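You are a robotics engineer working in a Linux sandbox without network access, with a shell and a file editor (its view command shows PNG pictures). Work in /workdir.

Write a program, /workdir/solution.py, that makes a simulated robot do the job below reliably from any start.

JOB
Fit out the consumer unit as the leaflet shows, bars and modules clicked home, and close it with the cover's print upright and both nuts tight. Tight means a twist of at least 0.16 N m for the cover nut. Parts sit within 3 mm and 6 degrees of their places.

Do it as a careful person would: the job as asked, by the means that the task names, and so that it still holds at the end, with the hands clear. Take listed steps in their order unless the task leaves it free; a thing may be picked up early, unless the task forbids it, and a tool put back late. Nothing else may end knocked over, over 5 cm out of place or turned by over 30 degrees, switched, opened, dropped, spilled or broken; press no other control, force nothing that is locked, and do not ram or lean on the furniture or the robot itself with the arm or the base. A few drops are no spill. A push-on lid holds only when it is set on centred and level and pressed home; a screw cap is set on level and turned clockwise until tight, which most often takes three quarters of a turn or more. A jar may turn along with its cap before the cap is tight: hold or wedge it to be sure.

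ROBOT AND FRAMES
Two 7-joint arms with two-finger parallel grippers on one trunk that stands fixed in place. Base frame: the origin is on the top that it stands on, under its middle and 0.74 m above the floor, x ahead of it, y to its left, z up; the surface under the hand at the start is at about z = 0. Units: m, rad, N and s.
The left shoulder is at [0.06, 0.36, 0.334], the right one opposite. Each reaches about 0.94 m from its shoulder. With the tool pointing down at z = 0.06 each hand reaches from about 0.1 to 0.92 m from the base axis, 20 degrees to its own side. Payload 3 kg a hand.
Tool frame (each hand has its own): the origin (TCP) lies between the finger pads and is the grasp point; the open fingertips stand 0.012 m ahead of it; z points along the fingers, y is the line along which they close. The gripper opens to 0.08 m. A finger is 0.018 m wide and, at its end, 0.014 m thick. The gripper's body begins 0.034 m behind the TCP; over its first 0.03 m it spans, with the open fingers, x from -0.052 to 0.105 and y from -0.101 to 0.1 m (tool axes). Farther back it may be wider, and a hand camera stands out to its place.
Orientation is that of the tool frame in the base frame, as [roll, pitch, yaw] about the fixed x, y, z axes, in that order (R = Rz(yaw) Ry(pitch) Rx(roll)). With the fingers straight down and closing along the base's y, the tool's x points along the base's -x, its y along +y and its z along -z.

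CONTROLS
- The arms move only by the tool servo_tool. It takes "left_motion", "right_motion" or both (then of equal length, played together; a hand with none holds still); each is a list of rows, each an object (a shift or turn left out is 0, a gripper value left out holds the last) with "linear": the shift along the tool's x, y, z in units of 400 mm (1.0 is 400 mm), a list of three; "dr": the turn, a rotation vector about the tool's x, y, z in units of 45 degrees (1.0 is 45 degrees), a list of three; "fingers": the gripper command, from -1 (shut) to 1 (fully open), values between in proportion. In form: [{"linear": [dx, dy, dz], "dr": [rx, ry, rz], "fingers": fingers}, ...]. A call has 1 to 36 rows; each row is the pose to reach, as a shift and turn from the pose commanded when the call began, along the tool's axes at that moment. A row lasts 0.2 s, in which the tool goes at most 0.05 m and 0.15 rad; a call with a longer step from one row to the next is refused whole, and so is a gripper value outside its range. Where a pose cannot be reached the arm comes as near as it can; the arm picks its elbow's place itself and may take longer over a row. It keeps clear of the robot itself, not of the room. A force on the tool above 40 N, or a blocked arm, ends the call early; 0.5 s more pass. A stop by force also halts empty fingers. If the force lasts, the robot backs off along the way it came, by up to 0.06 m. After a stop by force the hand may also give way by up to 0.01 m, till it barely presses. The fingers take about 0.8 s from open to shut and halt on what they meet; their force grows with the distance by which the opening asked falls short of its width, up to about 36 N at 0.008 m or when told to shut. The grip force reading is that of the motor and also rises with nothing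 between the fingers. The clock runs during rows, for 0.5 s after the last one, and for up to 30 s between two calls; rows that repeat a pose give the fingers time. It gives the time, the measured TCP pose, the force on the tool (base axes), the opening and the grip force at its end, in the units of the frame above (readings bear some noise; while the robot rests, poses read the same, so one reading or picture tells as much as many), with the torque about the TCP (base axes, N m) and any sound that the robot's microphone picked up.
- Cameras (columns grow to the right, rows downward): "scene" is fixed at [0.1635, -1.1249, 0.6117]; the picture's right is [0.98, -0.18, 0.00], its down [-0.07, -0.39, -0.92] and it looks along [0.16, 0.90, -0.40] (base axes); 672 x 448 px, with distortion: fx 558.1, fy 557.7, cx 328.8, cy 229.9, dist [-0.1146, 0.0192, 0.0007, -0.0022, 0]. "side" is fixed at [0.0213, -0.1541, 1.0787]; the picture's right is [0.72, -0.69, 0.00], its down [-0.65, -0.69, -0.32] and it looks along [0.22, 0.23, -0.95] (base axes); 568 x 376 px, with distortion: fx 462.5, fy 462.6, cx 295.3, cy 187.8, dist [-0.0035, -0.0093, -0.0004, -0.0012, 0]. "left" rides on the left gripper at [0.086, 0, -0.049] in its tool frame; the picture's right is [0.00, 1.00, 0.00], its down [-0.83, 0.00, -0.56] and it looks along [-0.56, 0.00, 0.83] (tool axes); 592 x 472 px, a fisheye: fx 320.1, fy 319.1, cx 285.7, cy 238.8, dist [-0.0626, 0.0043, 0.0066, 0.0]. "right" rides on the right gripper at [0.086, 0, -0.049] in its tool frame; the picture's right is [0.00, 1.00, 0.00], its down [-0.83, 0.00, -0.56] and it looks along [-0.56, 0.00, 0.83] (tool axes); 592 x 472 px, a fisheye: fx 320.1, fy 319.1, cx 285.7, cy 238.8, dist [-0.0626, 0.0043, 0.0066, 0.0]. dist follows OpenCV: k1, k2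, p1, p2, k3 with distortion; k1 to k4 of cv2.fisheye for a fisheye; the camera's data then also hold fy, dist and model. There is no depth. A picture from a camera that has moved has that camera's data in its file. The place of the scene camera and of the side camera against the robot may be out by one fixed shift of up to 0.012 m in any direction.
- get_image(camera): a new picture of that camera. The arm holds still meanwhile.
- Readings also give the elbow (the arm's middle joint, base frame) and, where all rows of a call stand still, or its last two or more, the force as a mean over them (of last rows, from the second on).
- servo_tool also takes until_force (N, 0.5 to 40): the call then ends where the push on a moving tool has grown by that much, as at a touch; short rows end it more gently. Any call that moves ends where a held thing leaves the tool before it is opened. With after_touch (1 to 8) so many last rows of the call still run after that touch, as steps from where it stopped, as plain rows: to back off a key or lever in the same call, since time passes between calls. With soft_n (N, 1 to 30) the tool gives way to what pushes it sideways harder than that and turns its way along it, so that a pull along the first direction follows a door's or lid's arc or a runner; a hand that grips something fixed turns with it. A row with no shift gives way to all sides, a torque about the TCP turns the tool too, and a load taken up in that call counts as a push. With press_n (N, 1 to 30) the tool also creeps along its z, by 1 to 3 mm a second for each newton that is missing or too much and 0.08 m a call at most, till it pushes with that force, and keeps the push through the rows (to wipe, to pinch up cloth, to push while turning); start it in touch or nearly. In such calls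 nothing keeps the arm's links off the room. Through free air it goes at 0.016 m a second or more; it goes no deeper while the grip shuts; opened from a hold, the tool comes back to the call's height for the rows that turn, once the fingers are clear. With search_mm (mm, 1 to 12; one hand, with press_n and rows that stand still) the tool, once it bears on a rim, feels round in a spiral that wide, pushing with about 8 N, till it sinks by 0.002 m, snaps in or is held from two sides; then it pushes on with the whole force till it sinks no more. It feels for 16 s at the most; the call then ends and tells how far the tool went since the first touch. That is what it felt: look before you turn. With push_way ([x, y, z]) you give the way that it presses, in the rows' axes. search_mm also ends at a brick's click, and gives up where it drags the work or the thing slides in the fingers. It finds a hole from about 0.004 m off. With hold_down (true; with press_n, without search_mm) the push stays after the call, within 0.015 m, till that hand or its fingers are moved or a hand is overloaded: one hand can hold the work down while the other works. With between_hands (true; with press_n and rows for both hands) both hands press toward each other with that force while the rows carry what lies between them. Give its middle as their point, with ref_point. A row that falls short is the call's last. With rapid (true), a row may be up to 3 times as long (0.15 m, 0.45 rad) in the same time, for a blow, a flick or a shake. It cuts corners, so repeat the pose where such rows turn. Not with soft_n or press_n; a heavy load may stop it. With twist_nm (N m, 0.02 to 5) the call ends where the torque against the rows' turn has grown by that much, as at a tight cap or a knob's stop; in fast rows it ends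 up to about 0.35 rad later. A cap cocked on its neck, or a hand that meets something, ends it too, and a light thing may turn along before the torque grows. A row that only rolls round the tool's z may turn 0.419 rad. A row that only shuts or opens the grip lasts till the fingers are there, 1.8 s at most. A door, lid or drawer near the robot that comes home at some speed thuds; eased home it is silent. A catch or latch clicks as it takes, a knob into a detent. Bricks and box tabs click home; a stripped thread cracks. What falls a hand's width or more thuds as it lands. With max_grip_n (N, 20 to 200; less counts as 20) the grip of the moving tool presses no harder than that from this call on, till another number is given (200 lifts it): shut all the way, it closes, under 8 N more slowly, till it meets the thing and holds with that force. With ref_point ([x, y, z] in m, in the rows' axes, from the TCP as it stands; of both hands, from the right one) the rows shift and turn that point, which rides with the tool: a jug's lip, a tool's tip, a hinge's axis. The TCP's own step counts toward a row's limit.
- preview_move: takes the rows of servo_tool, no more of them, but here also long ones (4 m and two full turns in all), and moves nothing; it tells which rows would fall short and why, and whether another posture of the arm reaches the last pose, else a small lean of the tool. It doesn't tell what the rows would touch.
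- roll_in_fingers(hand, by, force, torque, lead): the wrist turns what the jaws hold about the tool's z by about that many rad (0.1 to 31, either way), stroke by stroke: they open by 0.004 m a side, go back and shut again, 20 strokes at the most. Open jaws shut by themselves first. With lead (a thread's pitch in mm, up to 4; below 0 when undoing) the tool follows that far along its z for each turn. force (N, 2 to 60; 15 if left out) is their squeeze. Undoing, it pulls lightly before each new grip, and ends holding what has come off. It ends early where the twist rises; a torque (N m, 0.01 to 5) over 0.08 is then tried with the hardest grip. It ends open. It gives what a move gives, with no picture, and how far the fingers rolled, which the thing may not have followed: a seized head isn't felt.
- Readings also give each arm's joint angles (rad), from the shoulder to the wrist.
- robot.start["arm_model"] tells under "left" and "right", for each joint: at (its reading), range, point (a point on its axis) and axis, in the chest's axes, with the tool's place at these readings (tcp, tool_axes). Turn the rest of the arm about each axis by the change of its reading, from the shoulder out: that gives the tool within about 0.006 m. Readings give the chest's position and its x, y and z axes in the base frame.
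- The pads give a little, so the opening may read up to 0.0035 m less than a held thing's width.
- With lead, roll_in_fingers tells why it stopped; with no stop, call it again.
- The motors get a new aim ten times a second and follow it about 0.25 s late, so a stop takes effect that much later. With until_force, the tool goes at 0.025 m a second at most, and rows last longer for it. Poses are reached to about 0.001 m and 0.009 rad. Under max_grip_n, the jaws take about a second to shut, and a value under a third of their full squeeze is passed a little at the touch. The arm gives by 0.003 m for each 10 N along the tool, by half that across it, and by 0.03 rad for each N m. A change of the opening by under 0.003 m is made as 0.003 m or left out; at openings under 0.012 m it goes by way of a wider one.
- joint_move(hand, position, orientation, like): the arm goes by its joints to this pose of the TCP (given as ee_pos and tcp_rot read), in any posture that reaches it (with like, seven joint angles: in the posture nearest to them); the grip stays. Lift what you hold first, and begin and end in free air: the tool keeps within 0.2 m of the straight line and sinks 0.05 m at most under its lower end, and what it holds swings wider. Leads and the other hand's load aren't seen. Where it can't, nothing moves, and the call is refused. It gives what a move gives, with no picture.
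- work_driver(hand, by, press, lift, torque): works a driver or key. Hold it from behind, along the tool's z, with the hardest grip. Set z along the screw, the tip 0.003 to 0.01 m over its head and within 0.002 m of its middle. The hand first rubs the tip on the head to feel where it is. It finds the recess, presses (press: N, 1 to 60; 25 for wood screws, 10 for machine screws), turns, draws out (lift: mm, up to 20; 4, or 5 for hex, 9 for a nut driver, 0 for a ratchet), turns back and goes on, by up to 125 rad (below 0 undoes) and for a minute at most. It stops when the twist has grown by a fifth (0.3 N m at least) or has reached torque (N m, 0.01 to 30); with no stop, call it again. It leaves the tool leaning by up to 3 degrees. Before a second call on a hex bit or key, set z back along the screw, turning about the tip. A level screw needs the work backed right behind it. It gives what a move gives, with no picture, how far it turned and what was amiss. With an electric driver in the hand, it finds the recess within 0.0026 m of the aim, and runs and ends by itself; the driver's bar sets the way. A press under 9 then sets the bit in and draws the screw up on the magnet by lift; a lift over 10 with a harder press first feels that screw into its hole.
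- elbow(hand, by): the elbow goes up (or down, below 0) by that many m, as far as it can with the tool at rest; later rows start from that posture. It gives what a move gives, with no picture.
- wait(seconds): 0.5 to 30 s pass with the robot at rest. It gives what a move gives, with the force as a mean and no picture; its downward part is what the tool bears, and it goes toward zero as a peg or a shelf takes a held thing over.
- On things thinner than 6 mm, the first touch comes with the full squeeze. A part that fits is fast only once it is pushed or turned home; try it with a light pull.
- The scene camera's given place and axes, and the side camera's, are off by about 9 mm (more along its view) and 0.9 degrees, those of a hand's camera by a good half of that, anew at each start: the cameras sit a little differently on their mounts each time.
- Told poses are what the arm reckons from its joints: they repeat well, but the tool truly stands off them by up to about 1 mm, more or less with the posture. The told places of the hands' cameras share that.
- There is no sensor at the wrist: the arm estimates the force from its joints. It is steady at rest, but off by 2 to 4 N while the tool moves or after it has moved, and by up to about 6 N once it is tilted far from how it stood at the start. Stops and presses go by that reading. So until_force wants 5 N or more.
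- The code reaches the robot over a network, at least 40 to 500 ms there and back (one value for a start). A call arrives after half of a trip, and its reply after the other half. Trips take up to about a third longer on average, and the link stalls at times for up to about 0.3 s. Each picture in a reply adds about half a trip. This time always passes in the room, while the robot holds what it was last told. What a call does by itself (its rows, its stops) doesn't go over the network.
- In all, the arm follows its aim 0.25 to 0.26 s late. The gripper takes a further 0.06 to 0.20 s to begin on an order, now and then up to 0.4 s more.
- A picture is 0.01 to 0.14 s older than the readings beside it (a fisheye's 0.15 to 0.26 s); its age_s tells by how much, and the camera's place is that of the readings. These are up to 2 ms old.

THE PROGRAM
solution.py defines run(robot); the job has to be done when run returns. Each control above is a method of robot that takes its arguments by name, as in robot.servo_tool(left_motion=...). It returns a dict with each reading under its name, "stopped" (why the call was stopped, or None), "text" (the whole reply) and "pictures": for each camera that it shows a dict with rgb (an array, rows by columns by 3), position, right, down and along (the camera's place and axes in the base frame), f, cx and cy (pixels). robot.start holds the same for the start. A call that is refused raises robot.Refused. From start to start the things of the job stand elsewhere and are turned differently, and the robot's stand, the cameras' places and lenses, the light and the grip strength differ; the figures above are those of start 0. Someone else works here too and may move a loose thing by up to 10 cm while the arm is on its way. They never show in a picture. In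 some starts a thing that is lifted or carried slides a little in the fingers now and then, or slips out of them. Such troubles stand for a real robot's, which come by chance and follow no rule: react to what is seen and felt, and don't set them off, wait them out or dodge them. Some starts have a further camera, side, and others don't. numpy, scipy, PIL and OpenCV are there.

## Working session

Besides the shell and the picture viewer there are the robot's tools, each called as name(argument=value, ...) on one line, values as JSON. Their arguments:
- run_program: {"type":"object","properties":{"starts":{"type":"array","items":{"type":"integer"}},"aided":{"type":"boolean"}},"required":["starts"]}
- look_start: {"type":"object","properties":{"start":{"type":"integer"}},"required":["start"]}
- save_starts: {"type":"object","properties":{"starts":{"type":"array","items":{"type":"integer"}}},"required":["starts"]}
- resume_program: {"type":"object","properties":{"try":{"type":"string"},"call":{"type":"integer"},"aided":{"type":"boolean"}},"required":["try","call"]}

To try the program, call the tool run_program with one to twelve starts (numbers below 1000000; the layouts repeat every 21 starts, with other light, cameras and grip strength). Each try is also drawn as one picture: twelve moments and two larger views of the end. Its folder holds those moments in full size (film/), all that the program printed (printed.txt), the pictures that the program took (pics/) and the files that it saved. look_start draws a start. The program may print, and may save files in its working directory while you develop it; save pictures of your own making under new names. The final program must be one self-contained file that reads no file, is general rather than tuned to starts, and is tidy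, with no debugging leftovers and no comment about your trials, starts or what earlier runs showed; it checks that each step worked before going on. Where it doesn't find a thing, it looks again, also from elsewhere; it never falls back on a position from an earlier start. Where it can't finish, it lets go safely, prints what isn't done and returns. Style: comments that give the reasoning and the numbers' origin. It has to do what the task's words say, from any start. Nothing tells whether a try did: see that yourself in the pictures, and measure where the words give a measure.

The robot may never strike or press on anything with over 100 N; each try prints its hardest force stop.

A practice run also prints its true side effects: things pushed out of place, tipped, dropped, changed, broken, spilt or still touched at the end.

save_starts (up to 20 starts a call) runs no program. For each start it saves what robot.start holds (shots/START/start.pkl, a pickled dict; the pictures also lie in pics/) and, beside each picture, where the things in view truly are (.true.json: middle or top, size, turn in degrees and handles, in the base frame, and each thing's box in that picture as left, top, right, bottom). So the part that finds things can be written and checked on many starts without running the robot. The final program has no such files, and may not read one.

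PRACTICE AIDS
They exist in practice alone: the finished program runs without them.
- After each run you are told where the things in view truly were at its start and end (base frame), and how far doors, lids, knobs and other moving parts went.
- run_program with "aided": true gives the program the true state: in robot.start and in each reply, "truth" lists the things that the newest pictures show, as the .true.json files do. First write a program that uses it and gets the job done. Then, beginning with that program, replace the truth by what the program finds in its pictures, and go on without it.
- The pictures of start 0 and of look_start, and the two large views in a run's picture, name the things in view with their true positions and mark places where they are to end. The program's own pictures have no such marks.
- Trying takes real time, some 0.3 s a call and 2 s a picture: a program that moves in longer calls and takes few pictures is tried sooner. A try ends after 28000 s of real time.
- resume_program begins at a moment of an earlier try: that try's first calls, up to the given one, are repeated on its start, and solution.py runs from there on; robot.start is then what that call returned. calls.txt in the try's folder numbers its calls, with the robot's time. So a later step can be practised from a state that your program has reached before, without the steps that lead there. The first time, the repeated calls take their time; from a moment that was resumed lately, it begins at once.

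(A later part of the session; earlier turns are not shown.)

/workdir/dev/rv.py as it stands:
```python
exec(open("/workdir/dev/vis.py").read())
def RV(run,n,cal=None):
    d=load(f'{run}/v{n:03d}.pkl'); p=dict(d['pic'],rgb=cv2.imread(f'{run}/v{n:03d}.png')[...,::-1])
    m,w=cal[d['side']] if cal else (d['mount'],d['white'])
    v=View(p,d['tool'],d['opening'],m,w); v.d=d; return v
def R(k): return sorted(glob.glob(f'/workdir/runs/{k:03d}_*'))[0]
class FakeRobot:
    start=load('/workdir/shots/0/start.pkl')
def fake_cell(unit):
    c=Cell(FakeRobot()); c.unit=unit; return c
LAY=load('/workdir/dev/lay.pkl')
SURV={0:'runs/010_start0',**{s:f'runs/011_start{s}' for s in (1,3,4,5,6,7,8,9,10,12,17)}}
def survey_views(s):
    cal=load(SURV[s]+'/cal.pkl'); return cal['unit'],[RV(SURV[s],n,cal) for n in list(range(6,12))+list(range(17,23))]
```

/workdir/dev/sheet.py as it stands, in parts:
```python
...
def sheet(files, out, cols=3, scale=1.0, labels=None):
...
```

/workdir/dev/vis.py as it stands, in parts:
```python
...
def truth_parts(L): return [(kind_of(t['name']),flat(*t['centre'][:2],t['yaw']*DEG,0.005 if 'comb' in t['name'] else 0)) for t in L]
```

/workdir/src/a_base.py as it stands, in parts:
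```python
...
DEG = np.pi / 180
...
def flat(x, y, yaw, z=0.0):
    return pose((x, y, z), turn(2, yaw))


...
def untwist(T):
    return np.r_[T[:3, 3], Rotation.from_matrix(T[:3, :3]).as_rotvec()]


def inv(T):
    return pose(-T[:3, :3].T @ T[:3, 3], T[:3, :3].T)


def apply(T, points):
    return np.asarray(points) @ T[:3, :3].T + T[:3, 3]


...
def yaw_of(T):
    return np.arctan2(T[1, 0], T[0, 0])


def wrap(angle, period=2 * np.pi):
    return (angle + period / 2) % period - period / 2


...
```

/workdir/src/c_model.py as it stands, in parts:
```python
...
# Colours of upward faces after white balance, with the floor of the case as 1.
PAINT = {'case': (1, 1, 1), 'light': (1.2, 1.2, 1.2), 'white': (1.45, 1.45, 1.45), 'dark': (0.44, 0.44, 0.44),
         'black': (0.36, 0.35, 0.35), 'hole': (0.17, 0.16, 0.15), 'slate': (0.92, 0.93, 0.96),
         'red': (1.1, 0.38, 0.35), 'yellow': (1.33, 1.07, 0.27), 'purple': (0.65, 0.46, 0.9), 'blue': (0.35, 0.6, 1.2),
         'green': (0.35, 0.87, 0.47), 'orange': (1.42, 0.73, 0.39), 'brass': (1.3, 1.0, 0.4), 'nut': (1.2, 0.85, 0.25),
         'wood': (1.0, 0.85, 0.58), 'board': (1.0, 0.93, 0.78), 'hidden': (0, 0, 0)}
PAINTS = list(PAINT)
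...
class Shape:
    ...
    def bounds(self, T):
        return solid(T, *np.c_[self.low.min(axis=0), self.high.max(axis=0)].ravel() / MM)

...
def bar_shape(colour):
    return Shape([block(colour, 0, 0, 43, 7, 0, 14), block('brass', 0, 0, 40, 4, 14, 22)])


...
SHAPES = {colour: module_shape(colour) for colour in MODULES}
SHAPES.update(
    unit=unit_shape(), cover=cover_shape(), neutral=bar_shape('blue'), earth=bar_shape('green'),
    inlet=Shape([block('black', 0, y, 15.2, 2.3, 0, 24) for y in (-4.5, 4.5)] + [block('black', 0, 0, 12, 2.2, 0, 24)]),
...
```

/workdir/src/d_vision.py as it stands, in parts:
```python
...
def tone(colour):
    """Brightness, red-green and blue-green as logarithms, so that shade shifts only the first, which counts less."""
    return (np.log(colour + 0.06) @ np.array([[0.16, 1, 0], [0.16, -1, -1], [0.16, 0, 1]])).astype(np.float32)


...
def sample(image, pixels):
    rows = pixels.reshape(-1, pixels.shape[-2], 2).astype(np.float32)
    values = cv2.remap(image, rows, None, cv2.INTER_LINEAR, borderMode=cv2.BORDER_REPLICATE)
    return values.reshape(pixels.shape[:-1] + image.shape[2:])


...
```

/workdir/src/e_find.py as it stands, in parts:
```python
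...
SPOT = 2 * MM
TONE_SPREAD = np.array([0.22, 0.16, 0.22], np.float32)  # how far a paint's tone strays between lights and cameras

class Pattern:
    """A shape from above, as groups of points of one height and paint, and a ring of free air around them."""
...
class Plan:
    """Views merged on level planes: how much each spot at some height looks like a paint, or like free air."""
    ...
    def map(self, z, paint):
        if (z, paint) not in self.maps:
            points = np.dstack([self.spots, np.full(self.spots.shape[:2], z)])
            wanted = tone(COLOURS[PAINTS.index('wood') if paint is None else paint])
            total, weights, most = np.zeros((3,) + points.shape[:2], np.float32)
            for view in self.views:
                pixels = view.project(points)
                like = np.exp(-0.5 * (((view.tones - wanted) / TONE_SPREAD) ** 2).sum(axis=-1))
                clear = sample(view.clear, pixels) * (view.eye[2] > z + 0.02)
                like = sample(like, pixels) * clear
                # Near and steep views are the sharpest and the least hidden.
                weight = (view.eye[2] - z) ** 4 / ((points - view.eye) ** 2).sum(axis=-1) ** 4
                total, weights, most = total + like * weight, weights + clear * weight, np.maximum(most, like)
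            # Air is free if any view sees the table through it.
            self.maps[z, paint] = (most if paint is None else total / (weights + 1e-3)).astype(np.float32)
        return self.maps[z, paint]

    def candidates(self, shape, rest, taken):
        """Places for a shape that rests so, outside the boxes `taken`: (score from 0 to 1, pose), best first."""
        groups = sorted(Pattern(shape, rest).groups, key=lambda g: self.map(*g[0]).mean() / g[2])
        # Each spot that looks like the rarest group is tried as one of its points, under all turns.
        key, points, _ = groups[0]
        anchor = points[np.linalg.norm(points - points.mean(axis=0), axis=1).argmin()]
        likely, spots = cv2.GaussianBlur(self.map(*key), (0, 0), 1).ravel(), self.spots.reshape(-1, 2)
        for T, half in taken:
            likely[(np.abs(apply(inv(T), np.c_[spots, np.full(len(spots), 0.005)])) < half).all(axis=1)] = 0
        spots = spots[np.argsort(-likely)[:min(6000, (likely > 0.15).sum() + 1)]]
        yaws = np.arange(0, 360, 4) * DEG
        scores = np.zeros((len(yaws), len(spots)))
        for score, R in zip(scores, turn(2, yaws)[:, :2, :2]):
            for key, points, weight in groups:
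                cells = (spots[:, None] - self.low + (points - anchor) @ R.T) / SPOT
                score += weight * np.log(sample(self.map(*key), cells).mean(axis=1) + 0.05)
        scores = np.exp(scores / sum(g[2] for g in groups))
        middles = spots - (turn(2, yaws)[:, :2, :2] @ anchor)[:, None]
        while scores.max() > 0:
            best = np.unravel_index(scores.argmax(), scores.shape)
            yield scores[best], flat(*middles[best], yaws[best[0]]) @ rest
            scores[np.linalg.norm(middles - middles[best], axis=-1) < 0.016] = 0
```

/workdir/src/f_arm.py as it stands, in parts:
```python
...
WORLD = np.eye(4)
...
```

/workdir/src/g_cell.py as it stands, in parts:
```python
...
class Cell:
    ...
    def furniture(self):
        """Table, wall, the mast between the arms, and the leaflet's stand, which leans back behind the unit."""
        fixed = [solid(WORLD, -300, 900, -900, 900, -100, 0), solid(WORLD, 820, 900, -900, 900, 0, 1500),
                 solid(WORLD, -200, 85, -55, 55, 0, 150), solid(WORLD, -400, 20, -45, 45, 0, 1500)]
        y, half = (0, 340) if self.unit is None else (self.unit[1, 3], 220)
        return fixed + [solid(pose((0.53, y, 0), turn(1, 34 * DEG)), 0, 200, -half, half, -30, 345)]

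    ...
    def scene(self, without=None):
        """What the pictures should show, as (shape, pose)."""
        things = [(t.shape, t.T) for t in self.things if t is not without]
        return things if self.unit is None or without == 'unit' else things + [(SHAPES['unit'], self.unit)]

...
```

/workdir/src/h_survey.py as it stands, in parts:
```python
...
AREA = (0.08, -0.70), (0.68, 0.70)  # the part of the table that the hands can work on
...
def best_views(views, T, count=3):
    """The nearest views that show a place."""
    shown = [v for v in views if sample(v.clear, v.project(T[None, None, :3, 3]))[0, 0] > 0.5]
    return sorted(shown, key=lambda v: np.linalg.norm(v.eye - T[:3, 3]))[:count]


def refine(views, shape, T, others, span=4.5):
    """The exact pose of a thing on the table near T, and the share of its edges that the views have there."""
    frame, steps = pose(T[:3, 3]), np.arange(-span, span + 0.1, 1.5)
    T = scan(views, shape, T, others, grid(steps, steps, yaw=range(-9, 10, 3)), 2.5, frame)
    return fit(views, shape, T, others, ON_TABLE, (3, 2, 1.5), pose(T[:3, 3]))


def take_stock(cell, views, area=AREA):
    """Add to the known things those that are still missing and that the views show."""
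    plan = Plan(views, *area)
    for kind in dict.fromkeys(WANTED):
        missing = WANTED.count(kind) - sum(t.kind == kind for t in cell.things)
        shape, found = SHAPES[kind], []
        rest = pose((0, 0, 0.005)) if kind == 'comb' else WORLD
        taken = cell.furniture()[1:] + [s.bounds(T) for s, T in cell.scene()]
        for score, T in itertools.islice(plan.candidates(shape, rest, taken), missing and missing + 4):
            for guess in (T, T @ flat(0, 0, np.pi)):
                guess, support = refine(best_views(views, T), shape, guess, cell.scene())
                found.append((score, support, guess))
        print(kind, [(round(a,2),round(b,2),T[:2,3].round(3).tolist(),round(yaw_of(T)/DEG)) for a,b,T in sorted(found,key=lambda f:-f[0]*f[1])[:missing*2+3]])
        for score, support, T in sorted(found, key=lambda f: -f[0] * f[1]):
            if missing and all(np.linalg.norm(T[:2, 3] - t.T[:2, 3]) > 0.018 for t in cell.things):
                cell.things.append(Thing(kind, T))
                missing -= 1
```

View /workdir/view/a.png

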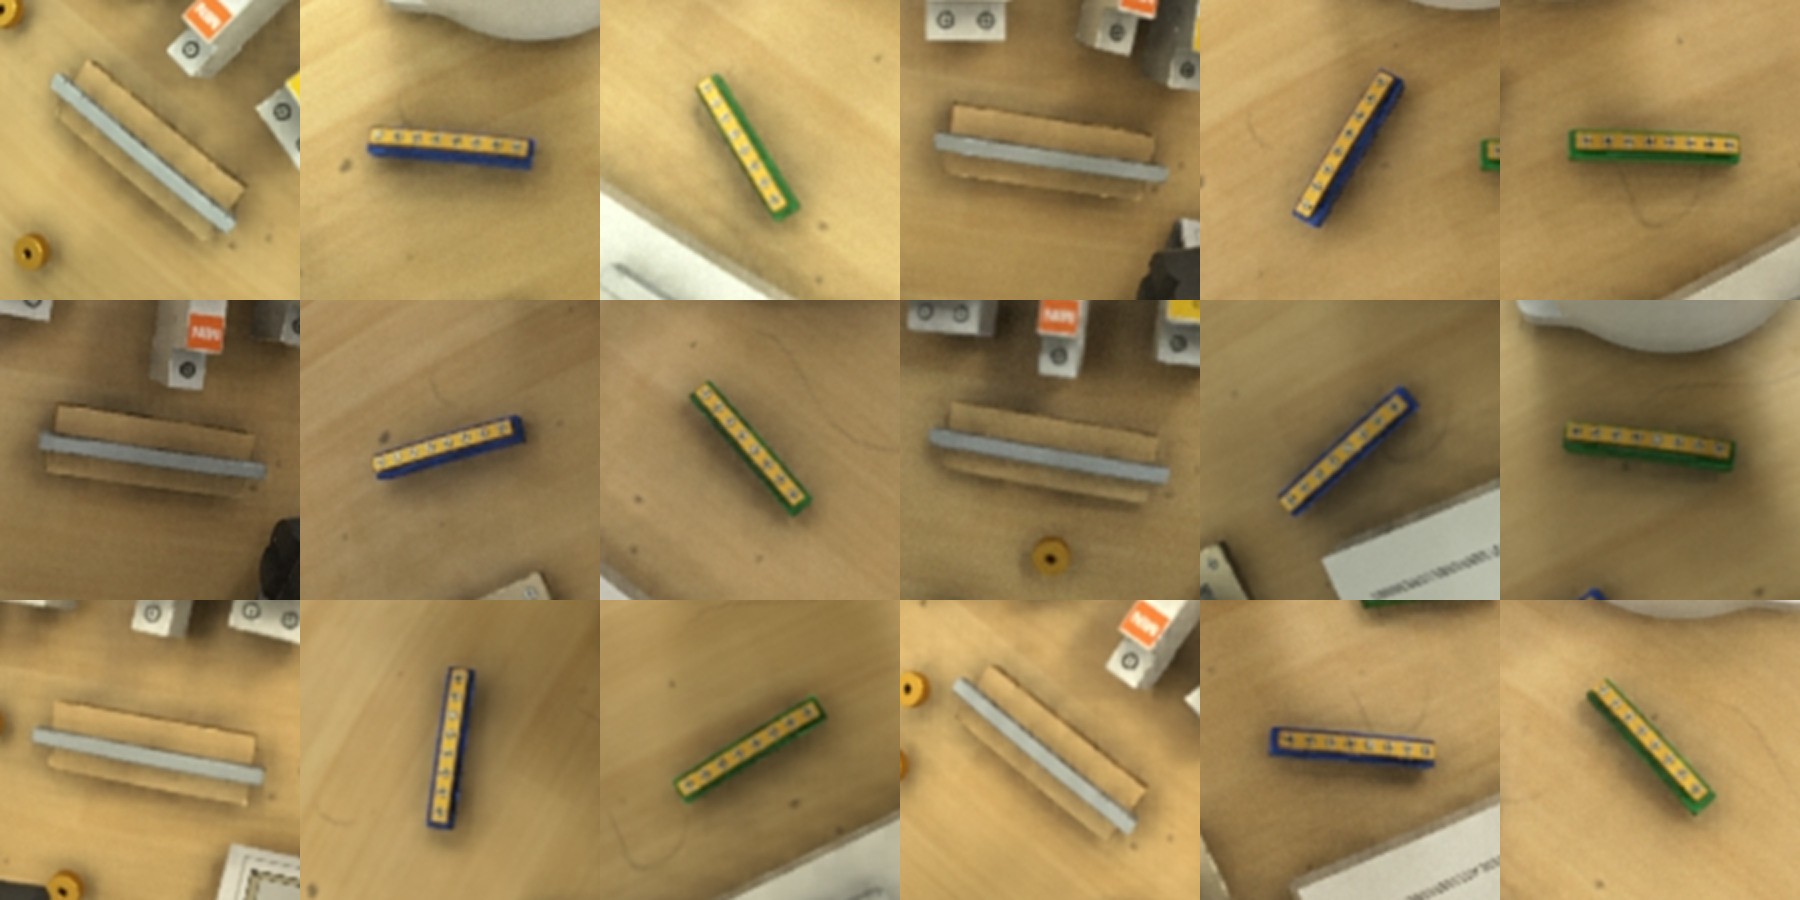

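```bash
cd /workdir; python3 - <<'EOF'
s=open('src/c_model.py').read()
s=s.replace("'brass': (1.3, 1.0, 0.4), 'nut': (1.2, 0.85, 0.25),\n         'wood': (1.0, 0.85, 0.58),","'navy': (0.27, 0.33, 0.62), 'moss': (0.28, 0.56, 0.26),\n         'brass': (1.25, 1.0, 0.5), 'nut': (1.1, 0.76, 0.24), 'wood': (0.95, 0.8, 0.55),")
s=s.replace("neutral=bar_shape('blue'), earth=bar_shape('green')","neutral=bar_shape('navy'), earth=bar_shape('moss')")
s=s.replace("'light': (1.2, 1.2, 1.2)","'light': (1.28, 1.28, 1.28)").replace("'hole': (0.17, 0.16, 0.15)","'hole': (0.25, 0.24, 0.23)")
open('src/c_model.py','w').write(s)
s=open('src/e_find.py').read()
s=s.replace("TONE_SPREAD = np.array([0.22, 0.16, 0.22], np.float32)  # how far a paint's tone strays between lights and cameras","TONE_SPREAD = np.array([0.18, 0.1, 0.13], np.float32)  # how far a tone strays between lights and cameras")
s=s.replace("""            total, weights, most""","""            spread = TONE_SPREAD + 0.2 * np.abs(wanted - tone(np.array(PAINT['wood'])))  # blur mixes in the surroundings
            total, weights, most""")
s=s.replace("like = np.exp(-0.5 * (((view.tones - wanted) / TONE_SPREAD) ** 2).sum(axis=-1))","like = (1 + (((view.tones - wanted) / spread) ** 2).sum(axis=-1) / 6) ** -3")
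s=s.replace("""        likely, spots = cv2.GaussianBlur(self.map(*key), (0, 0), 1).ravel(), self.spots.reshape(-1, 2)
""","""        on_table = cv2.blur(self.map(0, None), (65, 65)) > 0.15
        likely, spots = (cv2.GaussianBlur(self.map(*key), (0, 0), 1) * on_table).ravel(), self.spots.reshape(-1, 2)
""")
s=s.replace("""            scores[np.linalg.norm(middles - middles[best], axis=-1) < 0.016] = 0""","""            alike = np.abs(wrap(yaws - yaws[best[0]]))[:, None] < 150 * DEG  # end for end it is another candidate
            scores[alike & (np.linalg.norm(middles - middles[best], axis=-1) < 0.018)] = 0""")
open('src/e_find.py','w').write(s)
s=open('src/h_survey.py').read()
s=s.replace("""        for score, T in itertools.islice(plan.candidates(shape, rest, taken), missing and missing + 4):
            for guess in (T, T @ flat(0, 0, np.pi)):
                guess, support = refine(best_views(views, T), shape, guess, cell.scene())
                found.append((score, support, guess))
""","""        for score, T in itertools.islice(plan.candidates(shape, rest, taken), 30 if missing else 0):
            if len(found) > 2 * missing and score < 0.85 * sorted(f[0] * f[1] for f in found)[-2 * missing + 1]:
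                break
            T, support = refine(best_views(views, T), shape, T, cell.scene())
            found.append((score, support, T))
            if len(found) >= 2 * missing + 3: break
""")
s=s.replace("""        print(kind, [(round(a,2),round(b,2),T[:2,3].round(3).tolist(),round(yaw_of(T)/DEG)) for a,b,T in sorted(found,key=lambda f:-f[0]*f[1])[:missing*2+3]])
""","""        LOG.append((kind, found))
""")
s+="LOG=[]\n"
open('src/h_survey.py','w').write(s)
EOF
cat > dev/t13.py <<'EOF'
exec(open("dev/rv.py").read())
for s in map(int,sys.argv[1:]):
    LOG.clear(); U,vs=survey_views(s); c=fake_cell(U); t0=time.time(); take_stock(c,vs); print('start',s,round(time.time()-t0,1),'s',end=' ')
    for k,f in LOG:
        acc=[t.T for t in c.things if t.kind==k]
        near=lambda T:min(np.linalg.norm(T[:2,3]-A[:2,3]) for A in acc)
        ok=[(a,b) for a,b,T in f if any(T is A for A in acc)]; no=[(a,b) for a,b,T in f if near(T)>0.045]
        lo=min(ok,key=np.prod); hi=max(no,key=np.prod) if no else (0,0)
        print(f'{k[:4]} {lo[0]*100:.0f}/{lo[1]*100:.0f}'+(f'!{hi[0]*100:.0f}/{hi[1]*100:.0f}' if no else ''),end=' ')
    print()
    for k,T in truth_parts(LAY[s]):
        t=min([t for t in c.things if t.kind==k],key=lambda t:np.linalg.norm(t.T[:2,3]-T[:2,3])); d=untwist(inv(T)@t.T)
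        if np.linalg.norm(d[:2])>0.0025 or abs(wrap(d[5],np.pi if k in('inlet','neutral','earth','comb') else 2*np.pi))>0.06: print('  BAD',k,(d[:2]*1000).round(1),round(d[5]/DEG))
    pickle.dump((U,[(t.kind,t.T) for t in c.things]),open(f'dev/stock{s}.pkl','wb'))
EOF
export OMP_NUM_THREADS=1 OPENBLAS_NUM_THREADS=1; python3 dev/t13.py 0 1 3 4 5 6 > /tmp/a.txt & python3 dev/t13.py 7 8 9 10 12 17 > /tmp/b.txt; wait; cat /tmp/a.txt /tmp/b.txt
```

```text
start 0 31.4 s cove 47/14!43/14 neut 23/14!19/11 eart 12/10 red 54/89 yell 24/10 purp 32/29 blue 33/9!33/8 blac 49/33!51/22 gree 38/26 oran 47/88 blan 62/24!69/17 comb 66/33!72/14 inle 57/25!53/42 nut 39/9 
  BAD inlet [352.7 330.7] 157
  BAD inlet [183.9 317.1] 166
  BAD comb [ 226.2 -357.7] 174
  BAD cover [ 724. -147.] -120
  BAD neutral [296.7 282.8] 103
  BAD earth [455.2 192.7] 137
  BAD yellow [109.9 137.2] 10
  BAD purple [-61.6 130.5] -41
  BAD blue [173.5 -34. ] 143
  BAD blue [ 4.6 27.4] 156
  BAD black [-25.7  11.3] 150
  BAD green [-125.   111.5] 74
  BAD blank [-93.6 -67.9] 81
start 1 33.3 s cove 45/20!48/16 neut 30/25!26/6 eart 36/15 red 43/36 yell 25/14 purp 36/18 blue 35/29 blac 56/54!54/42 gree 42/31 oran 33/15!22/10 blan 67/89!65/15 comb 68/94!68/39 inle 61/11!54/4 nut 77/39 
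  BAD inlet [287.4 -68.9] 90
  BAD inlet [194.3  64.5] 130
  BAD comb [ 9.1 -1.2] 180
  BAD cover [596.7 -63.8] -89
  BAD neutral [ 505.2 -232.9] -114
  BAD earth [613.7 486.3] -51
  BAD red [18.  -0.9] 0
  BAD yellow [192.5  14.4] 1
  BAD purple [ 83.7 110.5] -99
  BAD blue [230.6  26.9] -1
  BAD black [-0.1  3.4] 180
  BAD green [249.8 173.7] 37
  BAD orange [116.2  28.9] -120
start 3 27.5 s cove 39/20!41/16 neut 24/8!23/8 eart 25/14 red 28/9 yell 23/13!19/9 purp 62/91 blue 38/24 blac 67/91!54/25 gree 46/86 oran 30/11 blan 67/20!64/14 comb 67/20!68/14 inle 60/16!56/19 nut 55/0 
  BAD inlet [295.1 -77.6] 61
  BAD inlet [236.1 -64.4] 69
  BAD comb [ -66.4 -189. ] -134
  BAD cover [619.3  35.6] -4
  BAD neutral [532.  233.9] 19
  BAD earth [797.1 274. ] 157
  BAD red [ -18.8 -223.5] -112
  BAD yellow [211.4  77.3] -32
  BAD blue [141.1 -60.4] 143
  BAD orange [166.6  -8.5] -95
  BAD blank [-178.7  -37.9] 75
start 4 30.3 s cove 48/19!48/15 neut 30/17!33/5 eart 35/13 red 38/44 yell 24/21 purp 61/86 blue 36/44 blac 54/19!57/13 gree 35/35 oran 35/28!35/25 blan 60/22 comb 72/14!70/26 inle 62/17!60/17 nut 55/46 
  BAD inlet [136.  112.4] 36
  BAD inlet [0.3 0.3] 5
  BAD comb [ 121.6 -394.1] -95
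  BAD cover [613.7 -66.8] -92
  BAD neutral [ 608.2 -201.5] 62
  BAD earth [629.1 572.9] 148
  BAD red [7.1 0.4] -11
  BAD yellow [ 68.2 103.3] -67
  BAD blue [210.9  -6.2] -24
  BAD black [-80.6 260. ] 142
  BAD green [261.1 107.7] -139
  BAD orange [20.  68.7] -82
start 5 30.9 s cove 50/16!48/16 neut 34/18!32/14 eart 29/14!31/12 red 48/91 yell 23/9 purp 65/94 blue 37/31!35/22 blac 53/21!55/18 gree 49/58 oran 52/87 blan 69/20!70/18 comb 76/52!78/14 inle 55/36!57/30 nut 41/18!42/3 
  BAD inlet [273.4 176.7] -16
  BAD inlet [113.4 245.3] 4
  BAD comb [-65.3  -1.1] 1
  BAD cover [507.2 -96.4] -157
  BAD neutral [ 602.8 -159.2] 60
  BAD earth [ 805.1 -148.5] -21
  BAD yellow [ 46.1 215.7] -48
  BAD blue [321.4  68.4] -26
  BAD blue [-1.1 16.9] -179
  BAD black [-15.9 291.9] 97
  BAD green [-0.3  0.3] -180
  BAD blank [  43.6 -125.4] 9
start 6 31.4 s cove 40/13!40/12 neut 22/16!24/7 eart 32/24 red 28/14 yell 25/16 purp 29/16 blue 38/31!31/6 blac 50/20!50/12 gree 36/28 oran 27/9 blan 68/18 comb 65/96!66/26 inle 52/23!51/6 nut 51/0 
  BAD inlet [528.2 256.6] 92
  BAD inlet [545.7 386.2] 109
  BAD comb [33.1 -0.9] 180
  BAD cover [688.3   2.1] -122
  BAD neutral [570.8 244.4] -180
  BAD earth [736.  265.3] -76
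  BAD red [  53.5 -179.3] -135
  BAD yellow [82.5 79.6] 152
  BAD purple [285.3  28.7] 31
  BAD blue [224.   -2.4] -1
  BAD black [62.5 86.6] -156
  BAD green [215.1  34. ] 8
  BAD orange [194.7 -43.9] -177
  BAD blank [ 155.9 -165.8] -137
start 7 30.6 s cove 43/13!38/13 neut 21/23!20/4 eart 35/3!30/1 red 52/90 yell 21/9 purp 64/88 blue 28/6 blac 56/31!58/29 gree 31/26 oran 54/92 blan 65/17!65/15 comb 76/82!75/36 inle 60/18!57/18 nut 42/11 
  BAD inlet [262.  -47.8] -120
  BAD inlet [246.3  78.1] -82
  BAD cover [815.1 -64.8] -124
  BAD neutral [334.5 356.7] -159
  BAD earth [515.6  12.6] -121
  BAD yellow [189.6  60.2] -68
  BAD blue [401.  356.5] 40
  BAD blue [271.5   4.3] 8
  BAD black [32.3 54.3] -54
  BAD green [-191.3  -18.2] 10
  BAD blank [  76.1 -297.5] -150
start 8 32.9 s cove 45/22!46/15 neut 39/15!33/3 eart 33/14 red 45/89 yell 27/9 purp 65/92 blue 52/85 blac 60/18!57/11 gree 27/35 oran 33/29!33/19 blan 77/24!66/17 comb 76/32!72/100 inle 58/24!64/20 nut 39/7 
  BAD inlet [ 264.6 -101.7] 56
  BAD inlet [179.    7.9] 93
  BAD comb [-131.3   11.9] 168
  BAD cover [608.3 -60.1] -92
  BAD neutral [ 552.  -102.1] -118
  BAD earth [ 640.7 -394.5] 97
  BAD yellow [289.8  67.3] -164
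  BAD black [-46.2 319.3] -132
  BAD green [-19.2   6.4] -37
  BAD green [178.2  50. ] 11
  BAD orange [64.3 58.4] -106
  BAD blank [80.9 47.2] -10
start 9 25.8 s cove 51/15!48/14 neut 34/16!31/15 eart 32/11 red 44/92 yell 19/5 purp 58/90 blue 42/44 blac 67/83!57/18 gree 38/40!55/90 oran 48/83 blan 65/24!76/19 comb 77/30!79/19 inle 60/39!59/29 nut 40/7!38/3 
  BAD inlet [ 83.5 -25.2] 45
  BAD comb [-125.8   22.4] 175
  BAD cover [526. -82.] -129
  BAD neutral [561.3  11.2] -66
  BAD earth [ 708.6 -144.5] -8
  BAD yellow [ 95.8 201.3] -5
  BAD blue [166.3 -46.7] 169
  BAD green [-148.1   -3.3] 74
  BAD green [-0.1  2.4] 180
  BAD blank [ 79.1 -19.1] -29
start 10 29.5 s cove 46/20!47/14 neut 19/26!23/11 eart 35/14!28/12 red 32/17 yell 22/7!21/7 purp 24/38 blue 32/9 blac 55/84!54/25 gree 40/30 oran 22/10 blan 65/16!66/16 comb 72/99!73/26 inle 60/25!63/8 nut 68/47 
  BAD inlet [502.2 -59.7] 38
  BAD inlet [422.6  76.3] 58
  BAD comb [-2.9 -0. ] 0
  BAD cover [641.9 -41.7] -84
  BAD neutral [655.5 608.6] 126
  BAD earth [743.7 143.2] -34
  BAD red [74.4  0.3] -108
  BAD yellow [161.7 150.4] 167
  BAD purple [15.2  4.8] 28
  BAD blue [524.2 -65.5] 103
  BAD blue [310.5 127.2] 138
  BAD green [184.1 -31.9] 20
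  BAD orange [121.4 220. ] 147
  BAD blank [  62.5 -289.5] -147
start 12 32.2 s cove 41/10!34/12 neut 24/14 eart 24/22 red 28/7 yell 20/5 purp 34/38 blue 38/22 blac 52/23!57/18 gree 38/32!31/23 oran 24/15!21/5 blan 64/18!65/13 comb 79/92!71/37 inle 62/15!60/18 nut 40/12 
  BAD inlet [285.8 -18.6] 171
  BAD inlet [247.7 -80.9] 148
  BAD comb [38.9 -0.5] 180
  BAD cover [703.3  89.2] -143
  BAD neutral [640.5 -51. ] -2
  BAD earth [696.2 170. ] -55
  BAD red [  70.5 -263.4] -5
  BAD yellow [164.1  98.4] -58
  BAD purple [22.9  9.6] 45
  BAD blue [206.8  65.3] 53
  BAD blue [ 10.7 -18.5] 52
  BAD black [194.8  44.7] -91
  BAD green [205.  -31.3] 12
  BAD orange [207.4 110.7] -153
  BAD blank [ 191.3 -207.9] -4
start 17 33.2 s cove 38/15!36/15 neut 27/16!27/10 eart 29/25 red 29/13 yell 21/7 purp 61/90 blue 41/31 blac 54/32 gree 36/32 oran 28/10!18/9 blan 64/17!63/12 comb 74/94!68/37 inle 56/26!56/24 nut 70/54 
  BAD inlet [387.4 -47.1] 88
  BAD inlet [412.8 113.9] 105
  BAD comb [27.1 -1.3] 179
  BAD cover [655.2 -22.4] -170
  BAD neutral [ 556.  -144.9] -112
  BAD earth [ 695.6 -304. ] -102
  BAD red [ 80.5 -44.5] -133
  BAD yellow [207.3 187.6] -113
  BAD blue [270.1 -17.3] -137
  BAD black [124.8 175.7] -102
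  BAD green [261.   14.7] 2
  BAD orange [206.4 118.1] 18
  BAD blank [  62.3 -261. ] -83
```

```bash
cd /workdir; cat > dev/t15.py <<'EOF'
exec(open("dev/rv.py").read())
U,vs=survey_views(int(sys.argv[1])); P=Plan(vs,*AREA)
ms=[P.map(0,None),cv2.blur(P.map(0,None),(65,65)),P.map(0.045,None),P.map(0.066,PAINTS.index('light')),P.map(0.039,PAINTS.index('white')),P.map(0.024,PAINTS.index('black'))]
sheet([cv2.cvtColor((m*255).astype(np.uint8),cv2.COLOR_GRAY2BGR) for m in ms],'view/a.png',6)
EOF
python3 dev/t15.py 0; sed -n 30,80p src/e_find.py
```

```text
class Plan:
    """Views merged on level planes: how much each spot at some height looks like a paint, or like free air."""

    def __init__(self, views, low, high):
        self.views, self.low, self.maps = views, np.array(low), {}
        self.spots = np.dstack(np.meshgrid(*(np.arange(a, b, SPOT) for a, b in zip(low, high))))

    def map(self, z, paint):
        if (z, paint) not in self.maps:
            points = np.dstack([self.spots, np.full(self.spots.shape[:2], z)])
            wanted = tone(COLOURS[PAINTS.index('wood') if paint is None else paint])
            spread = TONE_SPREAD + 0.2 * np.abs(wanted - tone(np.array(PAINT['wood'])))  # blur mixes in the surroundings
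            total, weights, most = np.zeros((3,) + points.shape[:2], np.float32)
            for view in self.views:
                pixels = view.project(points)
                like = (1 + (((view.tones - wanted) / spread) ** 2).sum(axis=-1) / 6) ** -3
                clear = sample(view.clear, pixels) * (view.eye[2] > z + 0.02)
                like = sample(like, pixels) * clear
                # Near and steep views are the sharpest and the least hidden.
                weight = (view.eye[2] - z) ** 4 / ((points - view.eye) ** 2).sum(axis=-1) ** 4
                spread = TONE_SPREAD + 0.2 * np.abs(wanted - tone(np.array(PAINT['wood'])))  # blur mixes in the surroundings
            total, weights, most = total + like * weight, weights + clear * weight, np.maximum(most, like)
            # Air is free if any view sees the table through it.
            self.maps[z, paint] = (most if paint is None else total / (weights + 1e-3)).astype(np.float32)
        return self.maps[z, paint]

    def candidates(self, shape, rest, taken):
        """Places for a shape that rests so, outside the boxes `taken`: (score from 0 to 1, pose), best first."""
        groups = sorted(Pattern(shape, rest).groups, key=lambda g: self.map(*g[0]).mean() / g[2])
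        # Each spot that looks like the rarest group is tried as one of its points, under all turns.
        key, points, _ = groups[0]
        anchor = points[np.linalg.norm(points - points.mean(axis=0), axis=1).argmin()]
        on_table = cv2.blur(self.map(0, None), (65, 65)) > 0.15
        likely, spots = (cv2.GaussianBlur(self.map(*key), (0, 0), 1) * on_table).ravel(), self.spots.reshape(-1, 2)
        for T, half in taken:
            likely[(np.abs(apply(inv(T), np.c_[spots, np.full(len(spots), 0.005)])) < half).all(axis=1)] = 0
        spots = spots[np.argsort(-likely)[:min(6000, (likely > 0.15).sum() + 1)]]
        yaws = np.arange(0, 360, 4) * DEG
        scores = np.zeros((len(yaws), len(spots)))
        for score, R in zip(scores, turn(2, yaws)[:, :2, :2]):
            for key, points, weight in groups:
                cells = (spots[:, None] - self.low + (points - anchor) @ R.T) / SPOT
                score += weight * np.log(sample(self.map(*key), cells).mean(axis=1) + 0.05)
        scores = np.exp(scores / sum(g[2] for g in groups))
        middles = spots - (turn(2, yaws)[:, :2, :2] @ anchor)[:, None]
        while scores.max() > 0:
            best = np.unravel_index(scores.argmax(), scores.shape)
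            yield scores[best], flat(*middles[best], yaws[best[0]]) @ rest
            alike = np.abs(wrap(yaws - yaws[best[0]]))[:, None] < 150 * DEG  # end for end it is another candidate
```

View /workdir/view/a.png

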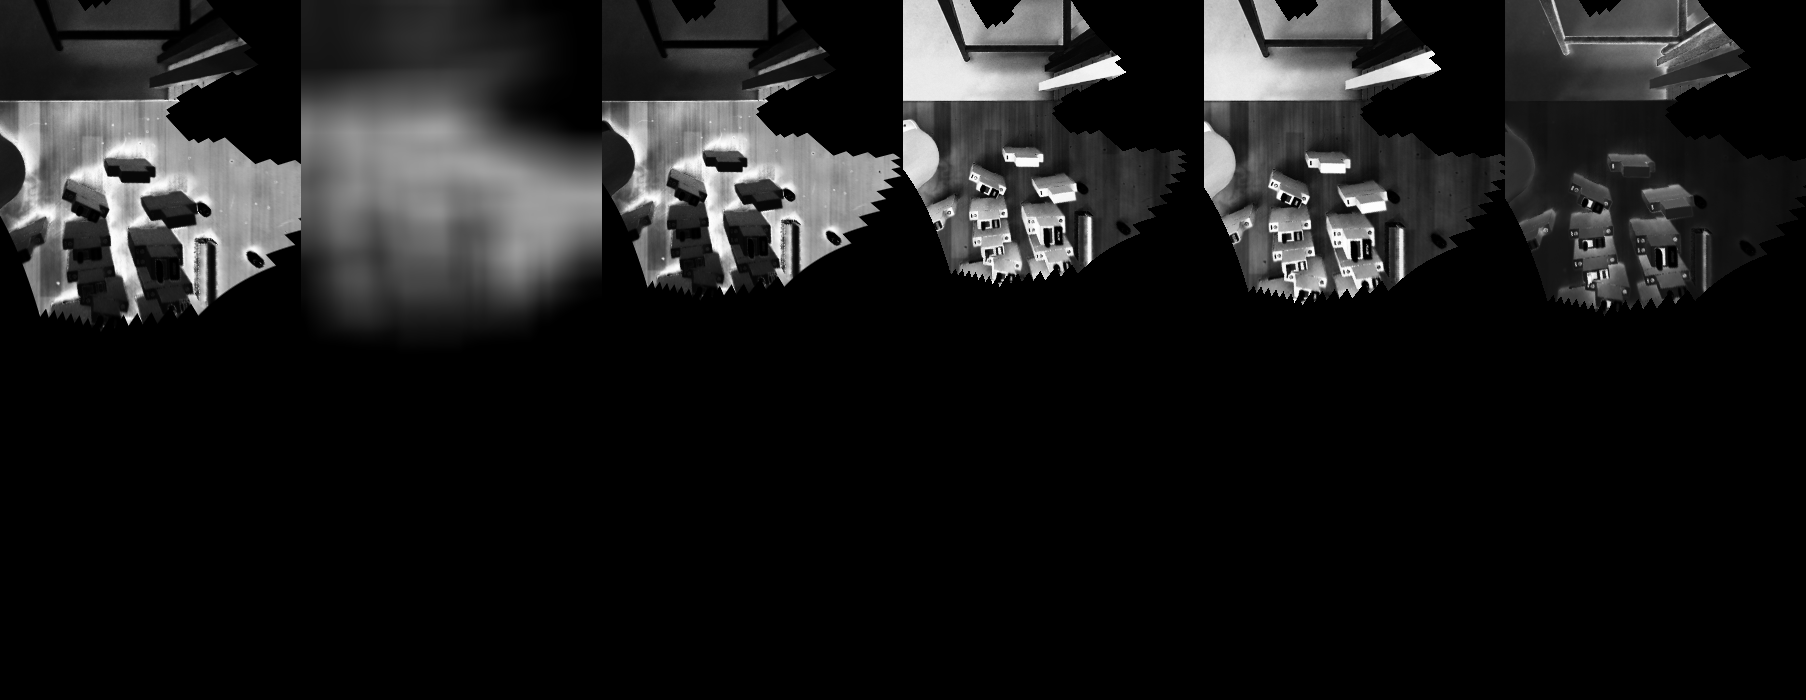

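```bash
cd /workdir; python3 - <<'EOF'
s=open('src/e_find.py').read()
s=s.replace("""                spread = TONE_SPREAD + 0.2 * np.abs(wanted - tone(np.array(PAINT['wood'])))  # blur mixes in the surroundings
            total, weights, most = total +""","""                total, weights, most = total +""")
open('src/e_find.py','w').write(s)
s=open('src/c_model.py').read()
s=s.replace("'wood': (0.95, 0.8, 0.55)","'wood': (1.0, 0.84, 0.57)")
open('src/c_model.py','w').write(s)
EOF
export OMP_NUM_THREADS=1 OPENBLAS_NUM_THREADS=1; python3 dev/t13.py 0 1 3 4 5 6 > /tmp/a.txt & python3 dev/t13.py 7 8 9 10 12 17 > /tmp/b.txt; wait; cat /tmp/a.txt /tmp/b.txt | head -50
```

```text
start 0 31.3 s cove 73/99 neut 65/67 eart 57/74 red 72/90 yell 73/90 purp 69/95 blue 67/89 blac 69/93!58/28 gree 62/87 oran 62/89 blan 78/94!72/27 comb 93/91 inle 89/88!61/5 nut 72/47 
start 1 31.4 s cove 75/100 neut 59/79 eart 59/79 red 74/93 yell 70/87 purp 69/87 blue 63/85 blac 71/91!60/35 gree 67/88 oran 61/91 blan 78/94!74/30 comb 92/88 inle 88/88!58/27 nut 65/47!43/18 
start 3 31.0 s cove 77/99 neut 60/80 eart 57/83 red 73/91 yell 69/91 purp 68/91 blue 65/91 blac 74/91!61/23 gree 64/87!35/31 oran 64/90 blan 73/94!71/42 comb 89/89 inle 87/86!62/19 nut 71/48 
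start 4 32.2 s cove 76/100 neut 57/64 eart 56/74 red 68/85 yell 71/91 purp 66/87 blue 63/94 blac 71/87!59/29 gree 64/89 oran 62/85 blan 78/92!70/38 comb 93/99 inle 87/83!62/39 nut 83/45!42/5 
  BAD inlet [ 0.7 -0. ] -4
start 5 30.1 s cove 75/100 neut 62/78 eart 55/86 red 71/91 yell 71/87 purp 67/94 blue 64/84 blac 70/90!61/24 gree 59/88 oran 61/89 blan 84/85!71/30 comb 94/88 inle 88/86!65/36 nut 77/47!40/4 
start 6 30.4 s cove 73/100 neut 59/76 eart 57/76 red 72/93 yell 70/93 purp 62/84 blue 66/87!40/28 blac 71/92!59/25 gree 58/90 oran 59/87 blan 85/93!73/34 comb 92/91 inle 82/85!60/27 nut 83/43 
start 7 30.9 s cove 78/100 neut 58/77 eart 58/64!46/33 red 72/89 yell 72/89 purp 72/87 blue 65/91 blac 73/95!61/28 gree 67/90 oran 66/91 blan 73/95!74/35 comb 91/87 inle 85/89!63/30 nut 76/44!40/5 
start 8 31.2 s cove 73/100 neut 58/79 eart 56/81 red 70/89 yell 66/92 purp 69/92 blue 64/91 blac 65/90!61/28 gree 66/92 oran 64/91 blan 71/42!70/34 comb 89/99 inle 90/85!65/13 nut 74/47!41/9 
  BAD blank [80.9 47.2] -10
start 9 30.0 s cove 72/100 neut 57/92 eart 55/74 red 67/92 yell 72/85 purp 63/90 blue 67/89 blac 69/84!60/26 gree 65/91 oran 59/86 blan 74/90!71/43 comb 91/88!85/70 inle 87/94!65/7 nut 78/52!40/8 
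start 10 32.5 s cove 73/100 neut 56/67 eart 49/70 red 73/88 yell 70/85 purp 68/91 blue 71/90 blac 72/90!59/25 gree 67/89 oran 64/94 blan 74/93!75/34 comb 93/86 inle 90/88!65/29 nut 85/46 
start 12 32.6 s cove 79/99 neut 52/62 eart 59/65 red 67/91 yell 72/92 purp 64/89 blue 65/89 blac 61/82!56/28 gree 58/87 oran 60/88 blan 79/93!73/35 comb 91/90 inle 91/86!61/31 nut 74/47 
  BAD inlet [0.4 0.4] 176
start 17 30.3 s cove 76/99 neut 56/78 eart 62/71 red 71/93 yell 70/91 purp 68/94 blue 60/80 blac 59/25!58/20 gree 49/83 oran 59/87 blan 78/98!71/54 comb 95/89 inle 89/85!64/6 nut 82/47!45/19 
  BAD black [-307.5  273. ] 115
```

```bash
cd /workdir; sed -n 75,125p src/h_survey.py; cat > dev/t15.py <<'EOF'
exec(open("dev/rv.py").read())
for s,k in((8,'blank'),(17,'black')):
    U,vs=survey_views(s); P=Plan(vs,*AREA); T=[T for kk,T in truth_parts(LAY[s]) if kk==k][0]
    print(s,k,T[:2,3],refine(best_views(vs,T),SHAPES[k],T,[])[1])
    for key,pts,w in sorted(Pattern(SHAPES[k],WORLD).groups,key=lambda g:P.map(*g[0]).mean()/g[2]):
        m=P.map(*key); X=apply(T,np.c_[pts,0*pts[:,0]])[:,:2]; val=sample(m,((X-P.low)/SPOT)[None])[0]
        on=cv2.blur(P.map(0,None),(65,65))>0.15; b=cv2.GaussianBlur(m,(0,0),1)*on
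        print('  ',round(key[0],3),key[1] is not None and PAINTS[key[1]],round(w),val.mean().round(2),'rank',(b>np.median(val)).sum())
    c=fake_cell(U); taken=c.furniture()[1:]+[s.bounds(T) for s,T in c.scene()]
    print([(round(float(a),2),T[:2,3].round(3).tolist(),round(yaw_of(T)/DEG)) for a,T in itertools.islice(P.candidates(SHAPES[k],WORLD,taken),8)])
EOF
python3 dev/t15.py
```

```text
        def misses(v):
            # The arm's poses are good to about 0.5 mm and 0.004 rad; the mount is off by about 6 mm and 0.01 rad.
            off = [untwist(inv(cell.unit @ flat(*v[6:])) @ told @ twist(v[:6]) @ seen) for told, seen in sights]
            return np.r_[(np.array(off) / ([0.0005] * 3 + [0.004] * 3)).ravel(), v[:6] / ([0.006] * 3 + [0.01] * 3)]

        v = least_squares(misses, np.zeros(9), loss='soft_l1', x_scale=0.001).x
        arm.mount, cell.unit = twist(v[:6]), cell.unit @ flat(*v[6:])
    return views


def sweep(arm, shift=0.0):
    return [look_down(arm, x + shift, (y + shift) * np.sign(arm.chain.shoulder[1])) for x, y in LOOKOUTS]


WANTED = ['cover', 'neutral', 'earth'] + [colour for colour, _ in ROW] + ['comb', 'inlet', 'inlet', 'nut', 'nut']
ON_TABLE = (0.004, 0.004, 0.0007, 0.004, 0.004, 0.1)  # how far a thing that stands on the table may be off


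def best_views(views, T, count=3):
    """The nearest views that show a place."""
    shown = [v for v in views if sample(v.clear, v.project(T[None, None, :3, 3]))[0, 0] > 0.5]
    return sorted(shown, key=lambda v: np.linalg.norm(v.eye - T[:3, 3]))[:count]


def refine(views, shape, T, others, span=4.5):
    """The exact pose of a thing on the table near T, and the share of its edges that the views have there."""
    frame, steps = pose(T[:3, 3]), np.arange(-span, span + 0.1, 1.5)
    T = scan(views, shape, T, others, grid(steps, steps, yaw=range(-9, 10, 3)), 2.5, frame)
    return fit(views, shape, T, others, ON_TABLE, (3, 2, 1.5), pose(T[:3, 3]))


def take_stock(cell, views, area=AREA):
    """Add to the known things those that are still missing and that the views show."""
    plan = Plan(views, *area)
    for kind in dict.fromkeys(WANTED):
        missing = WANTED.count(kind) - sum(t.kind == kind for t in cell.things)
        shape, found = SHAPES[kind], []
        rest = pose((0, 0, 0.005)) if kind == 'comb' else WORLD
        taken = cell.furniture()[1:] + [s.bounds(T) for s, T in cell.scene()]
        for score, T in itertools.islice(plan.candidates(shape, rest, taken), 30 if missing else 0):
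            if len(found) > 2 * missing and score < 0.85 * sorted(f[0] * f[1] for f in found)[-2 * missing + 1]:
                break
            T, support = refine(best_views(views, T), shape, T, cell.scene())
            found.append((score, support, T))
            if len(found) >= 2 * missing + 3: break
        LOG.append((kind, found))
        for score, support, T in sorted(found, key=lambda f: -f[0] * f[1]):
            if missing and all(np.linalg.norm(T[:2, 3] - t.T[:2, 3]) > 0.018 for t in cell.things):
                cell.things.append(Thing(kind, T))
                missing -= 1
LOG=[]
8 blank [ 0.402 -0.459] 0.9139079204050161
   0.066 light 14 0.91 rank 4392
   0.045 light 14 0.67 rank 16457
   0.045 hole 5 0.53 rank 2350
   0.039 False 14 0.48 rank 127510
[(0.83, [0.454, -0.536], -96), (0.77, [0.454, -0.538], 84), (0.73, [0.418, 0.228], 0), (0.71, [0.5, -0.074], -4), (0.71, [0.418, 0.296], -4), (0.71, [0.42, 0.35], -4), (0.71, [0.42, 0.38], -4), (0.71, [0.53, 0.173], -72)]
17 black [ 0.155 -0.138] 0.824620957149885
   0.066 black 14 0.33 rank 36138
   0.066 dark 10 0.64 rank 2155
   0.072 black 8 0.65 rank 623
   0.066 light 14 0.87 rank 11508
   0.045 light 14 0.9 rank 11714
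   0.045 dark 8 0.3 rank 48932
   0.045 hole 5 0.29 rank 16963
   0.045 False 14 0.57 rank 113752
[(0.6, [0.518, 0.025], 0), (0.59, [0.52, 0.047], 0), (0.59, [0.515, 0.135], -4), (0.58, [0.514, 0.113], 0), (0.58, [0.518, 0.007], 0), (0.57, [0.606, -0.15], -72), (0.56, [0.521, 0.066], -20), (0.56, [0.519, 0.091], -4)]
```

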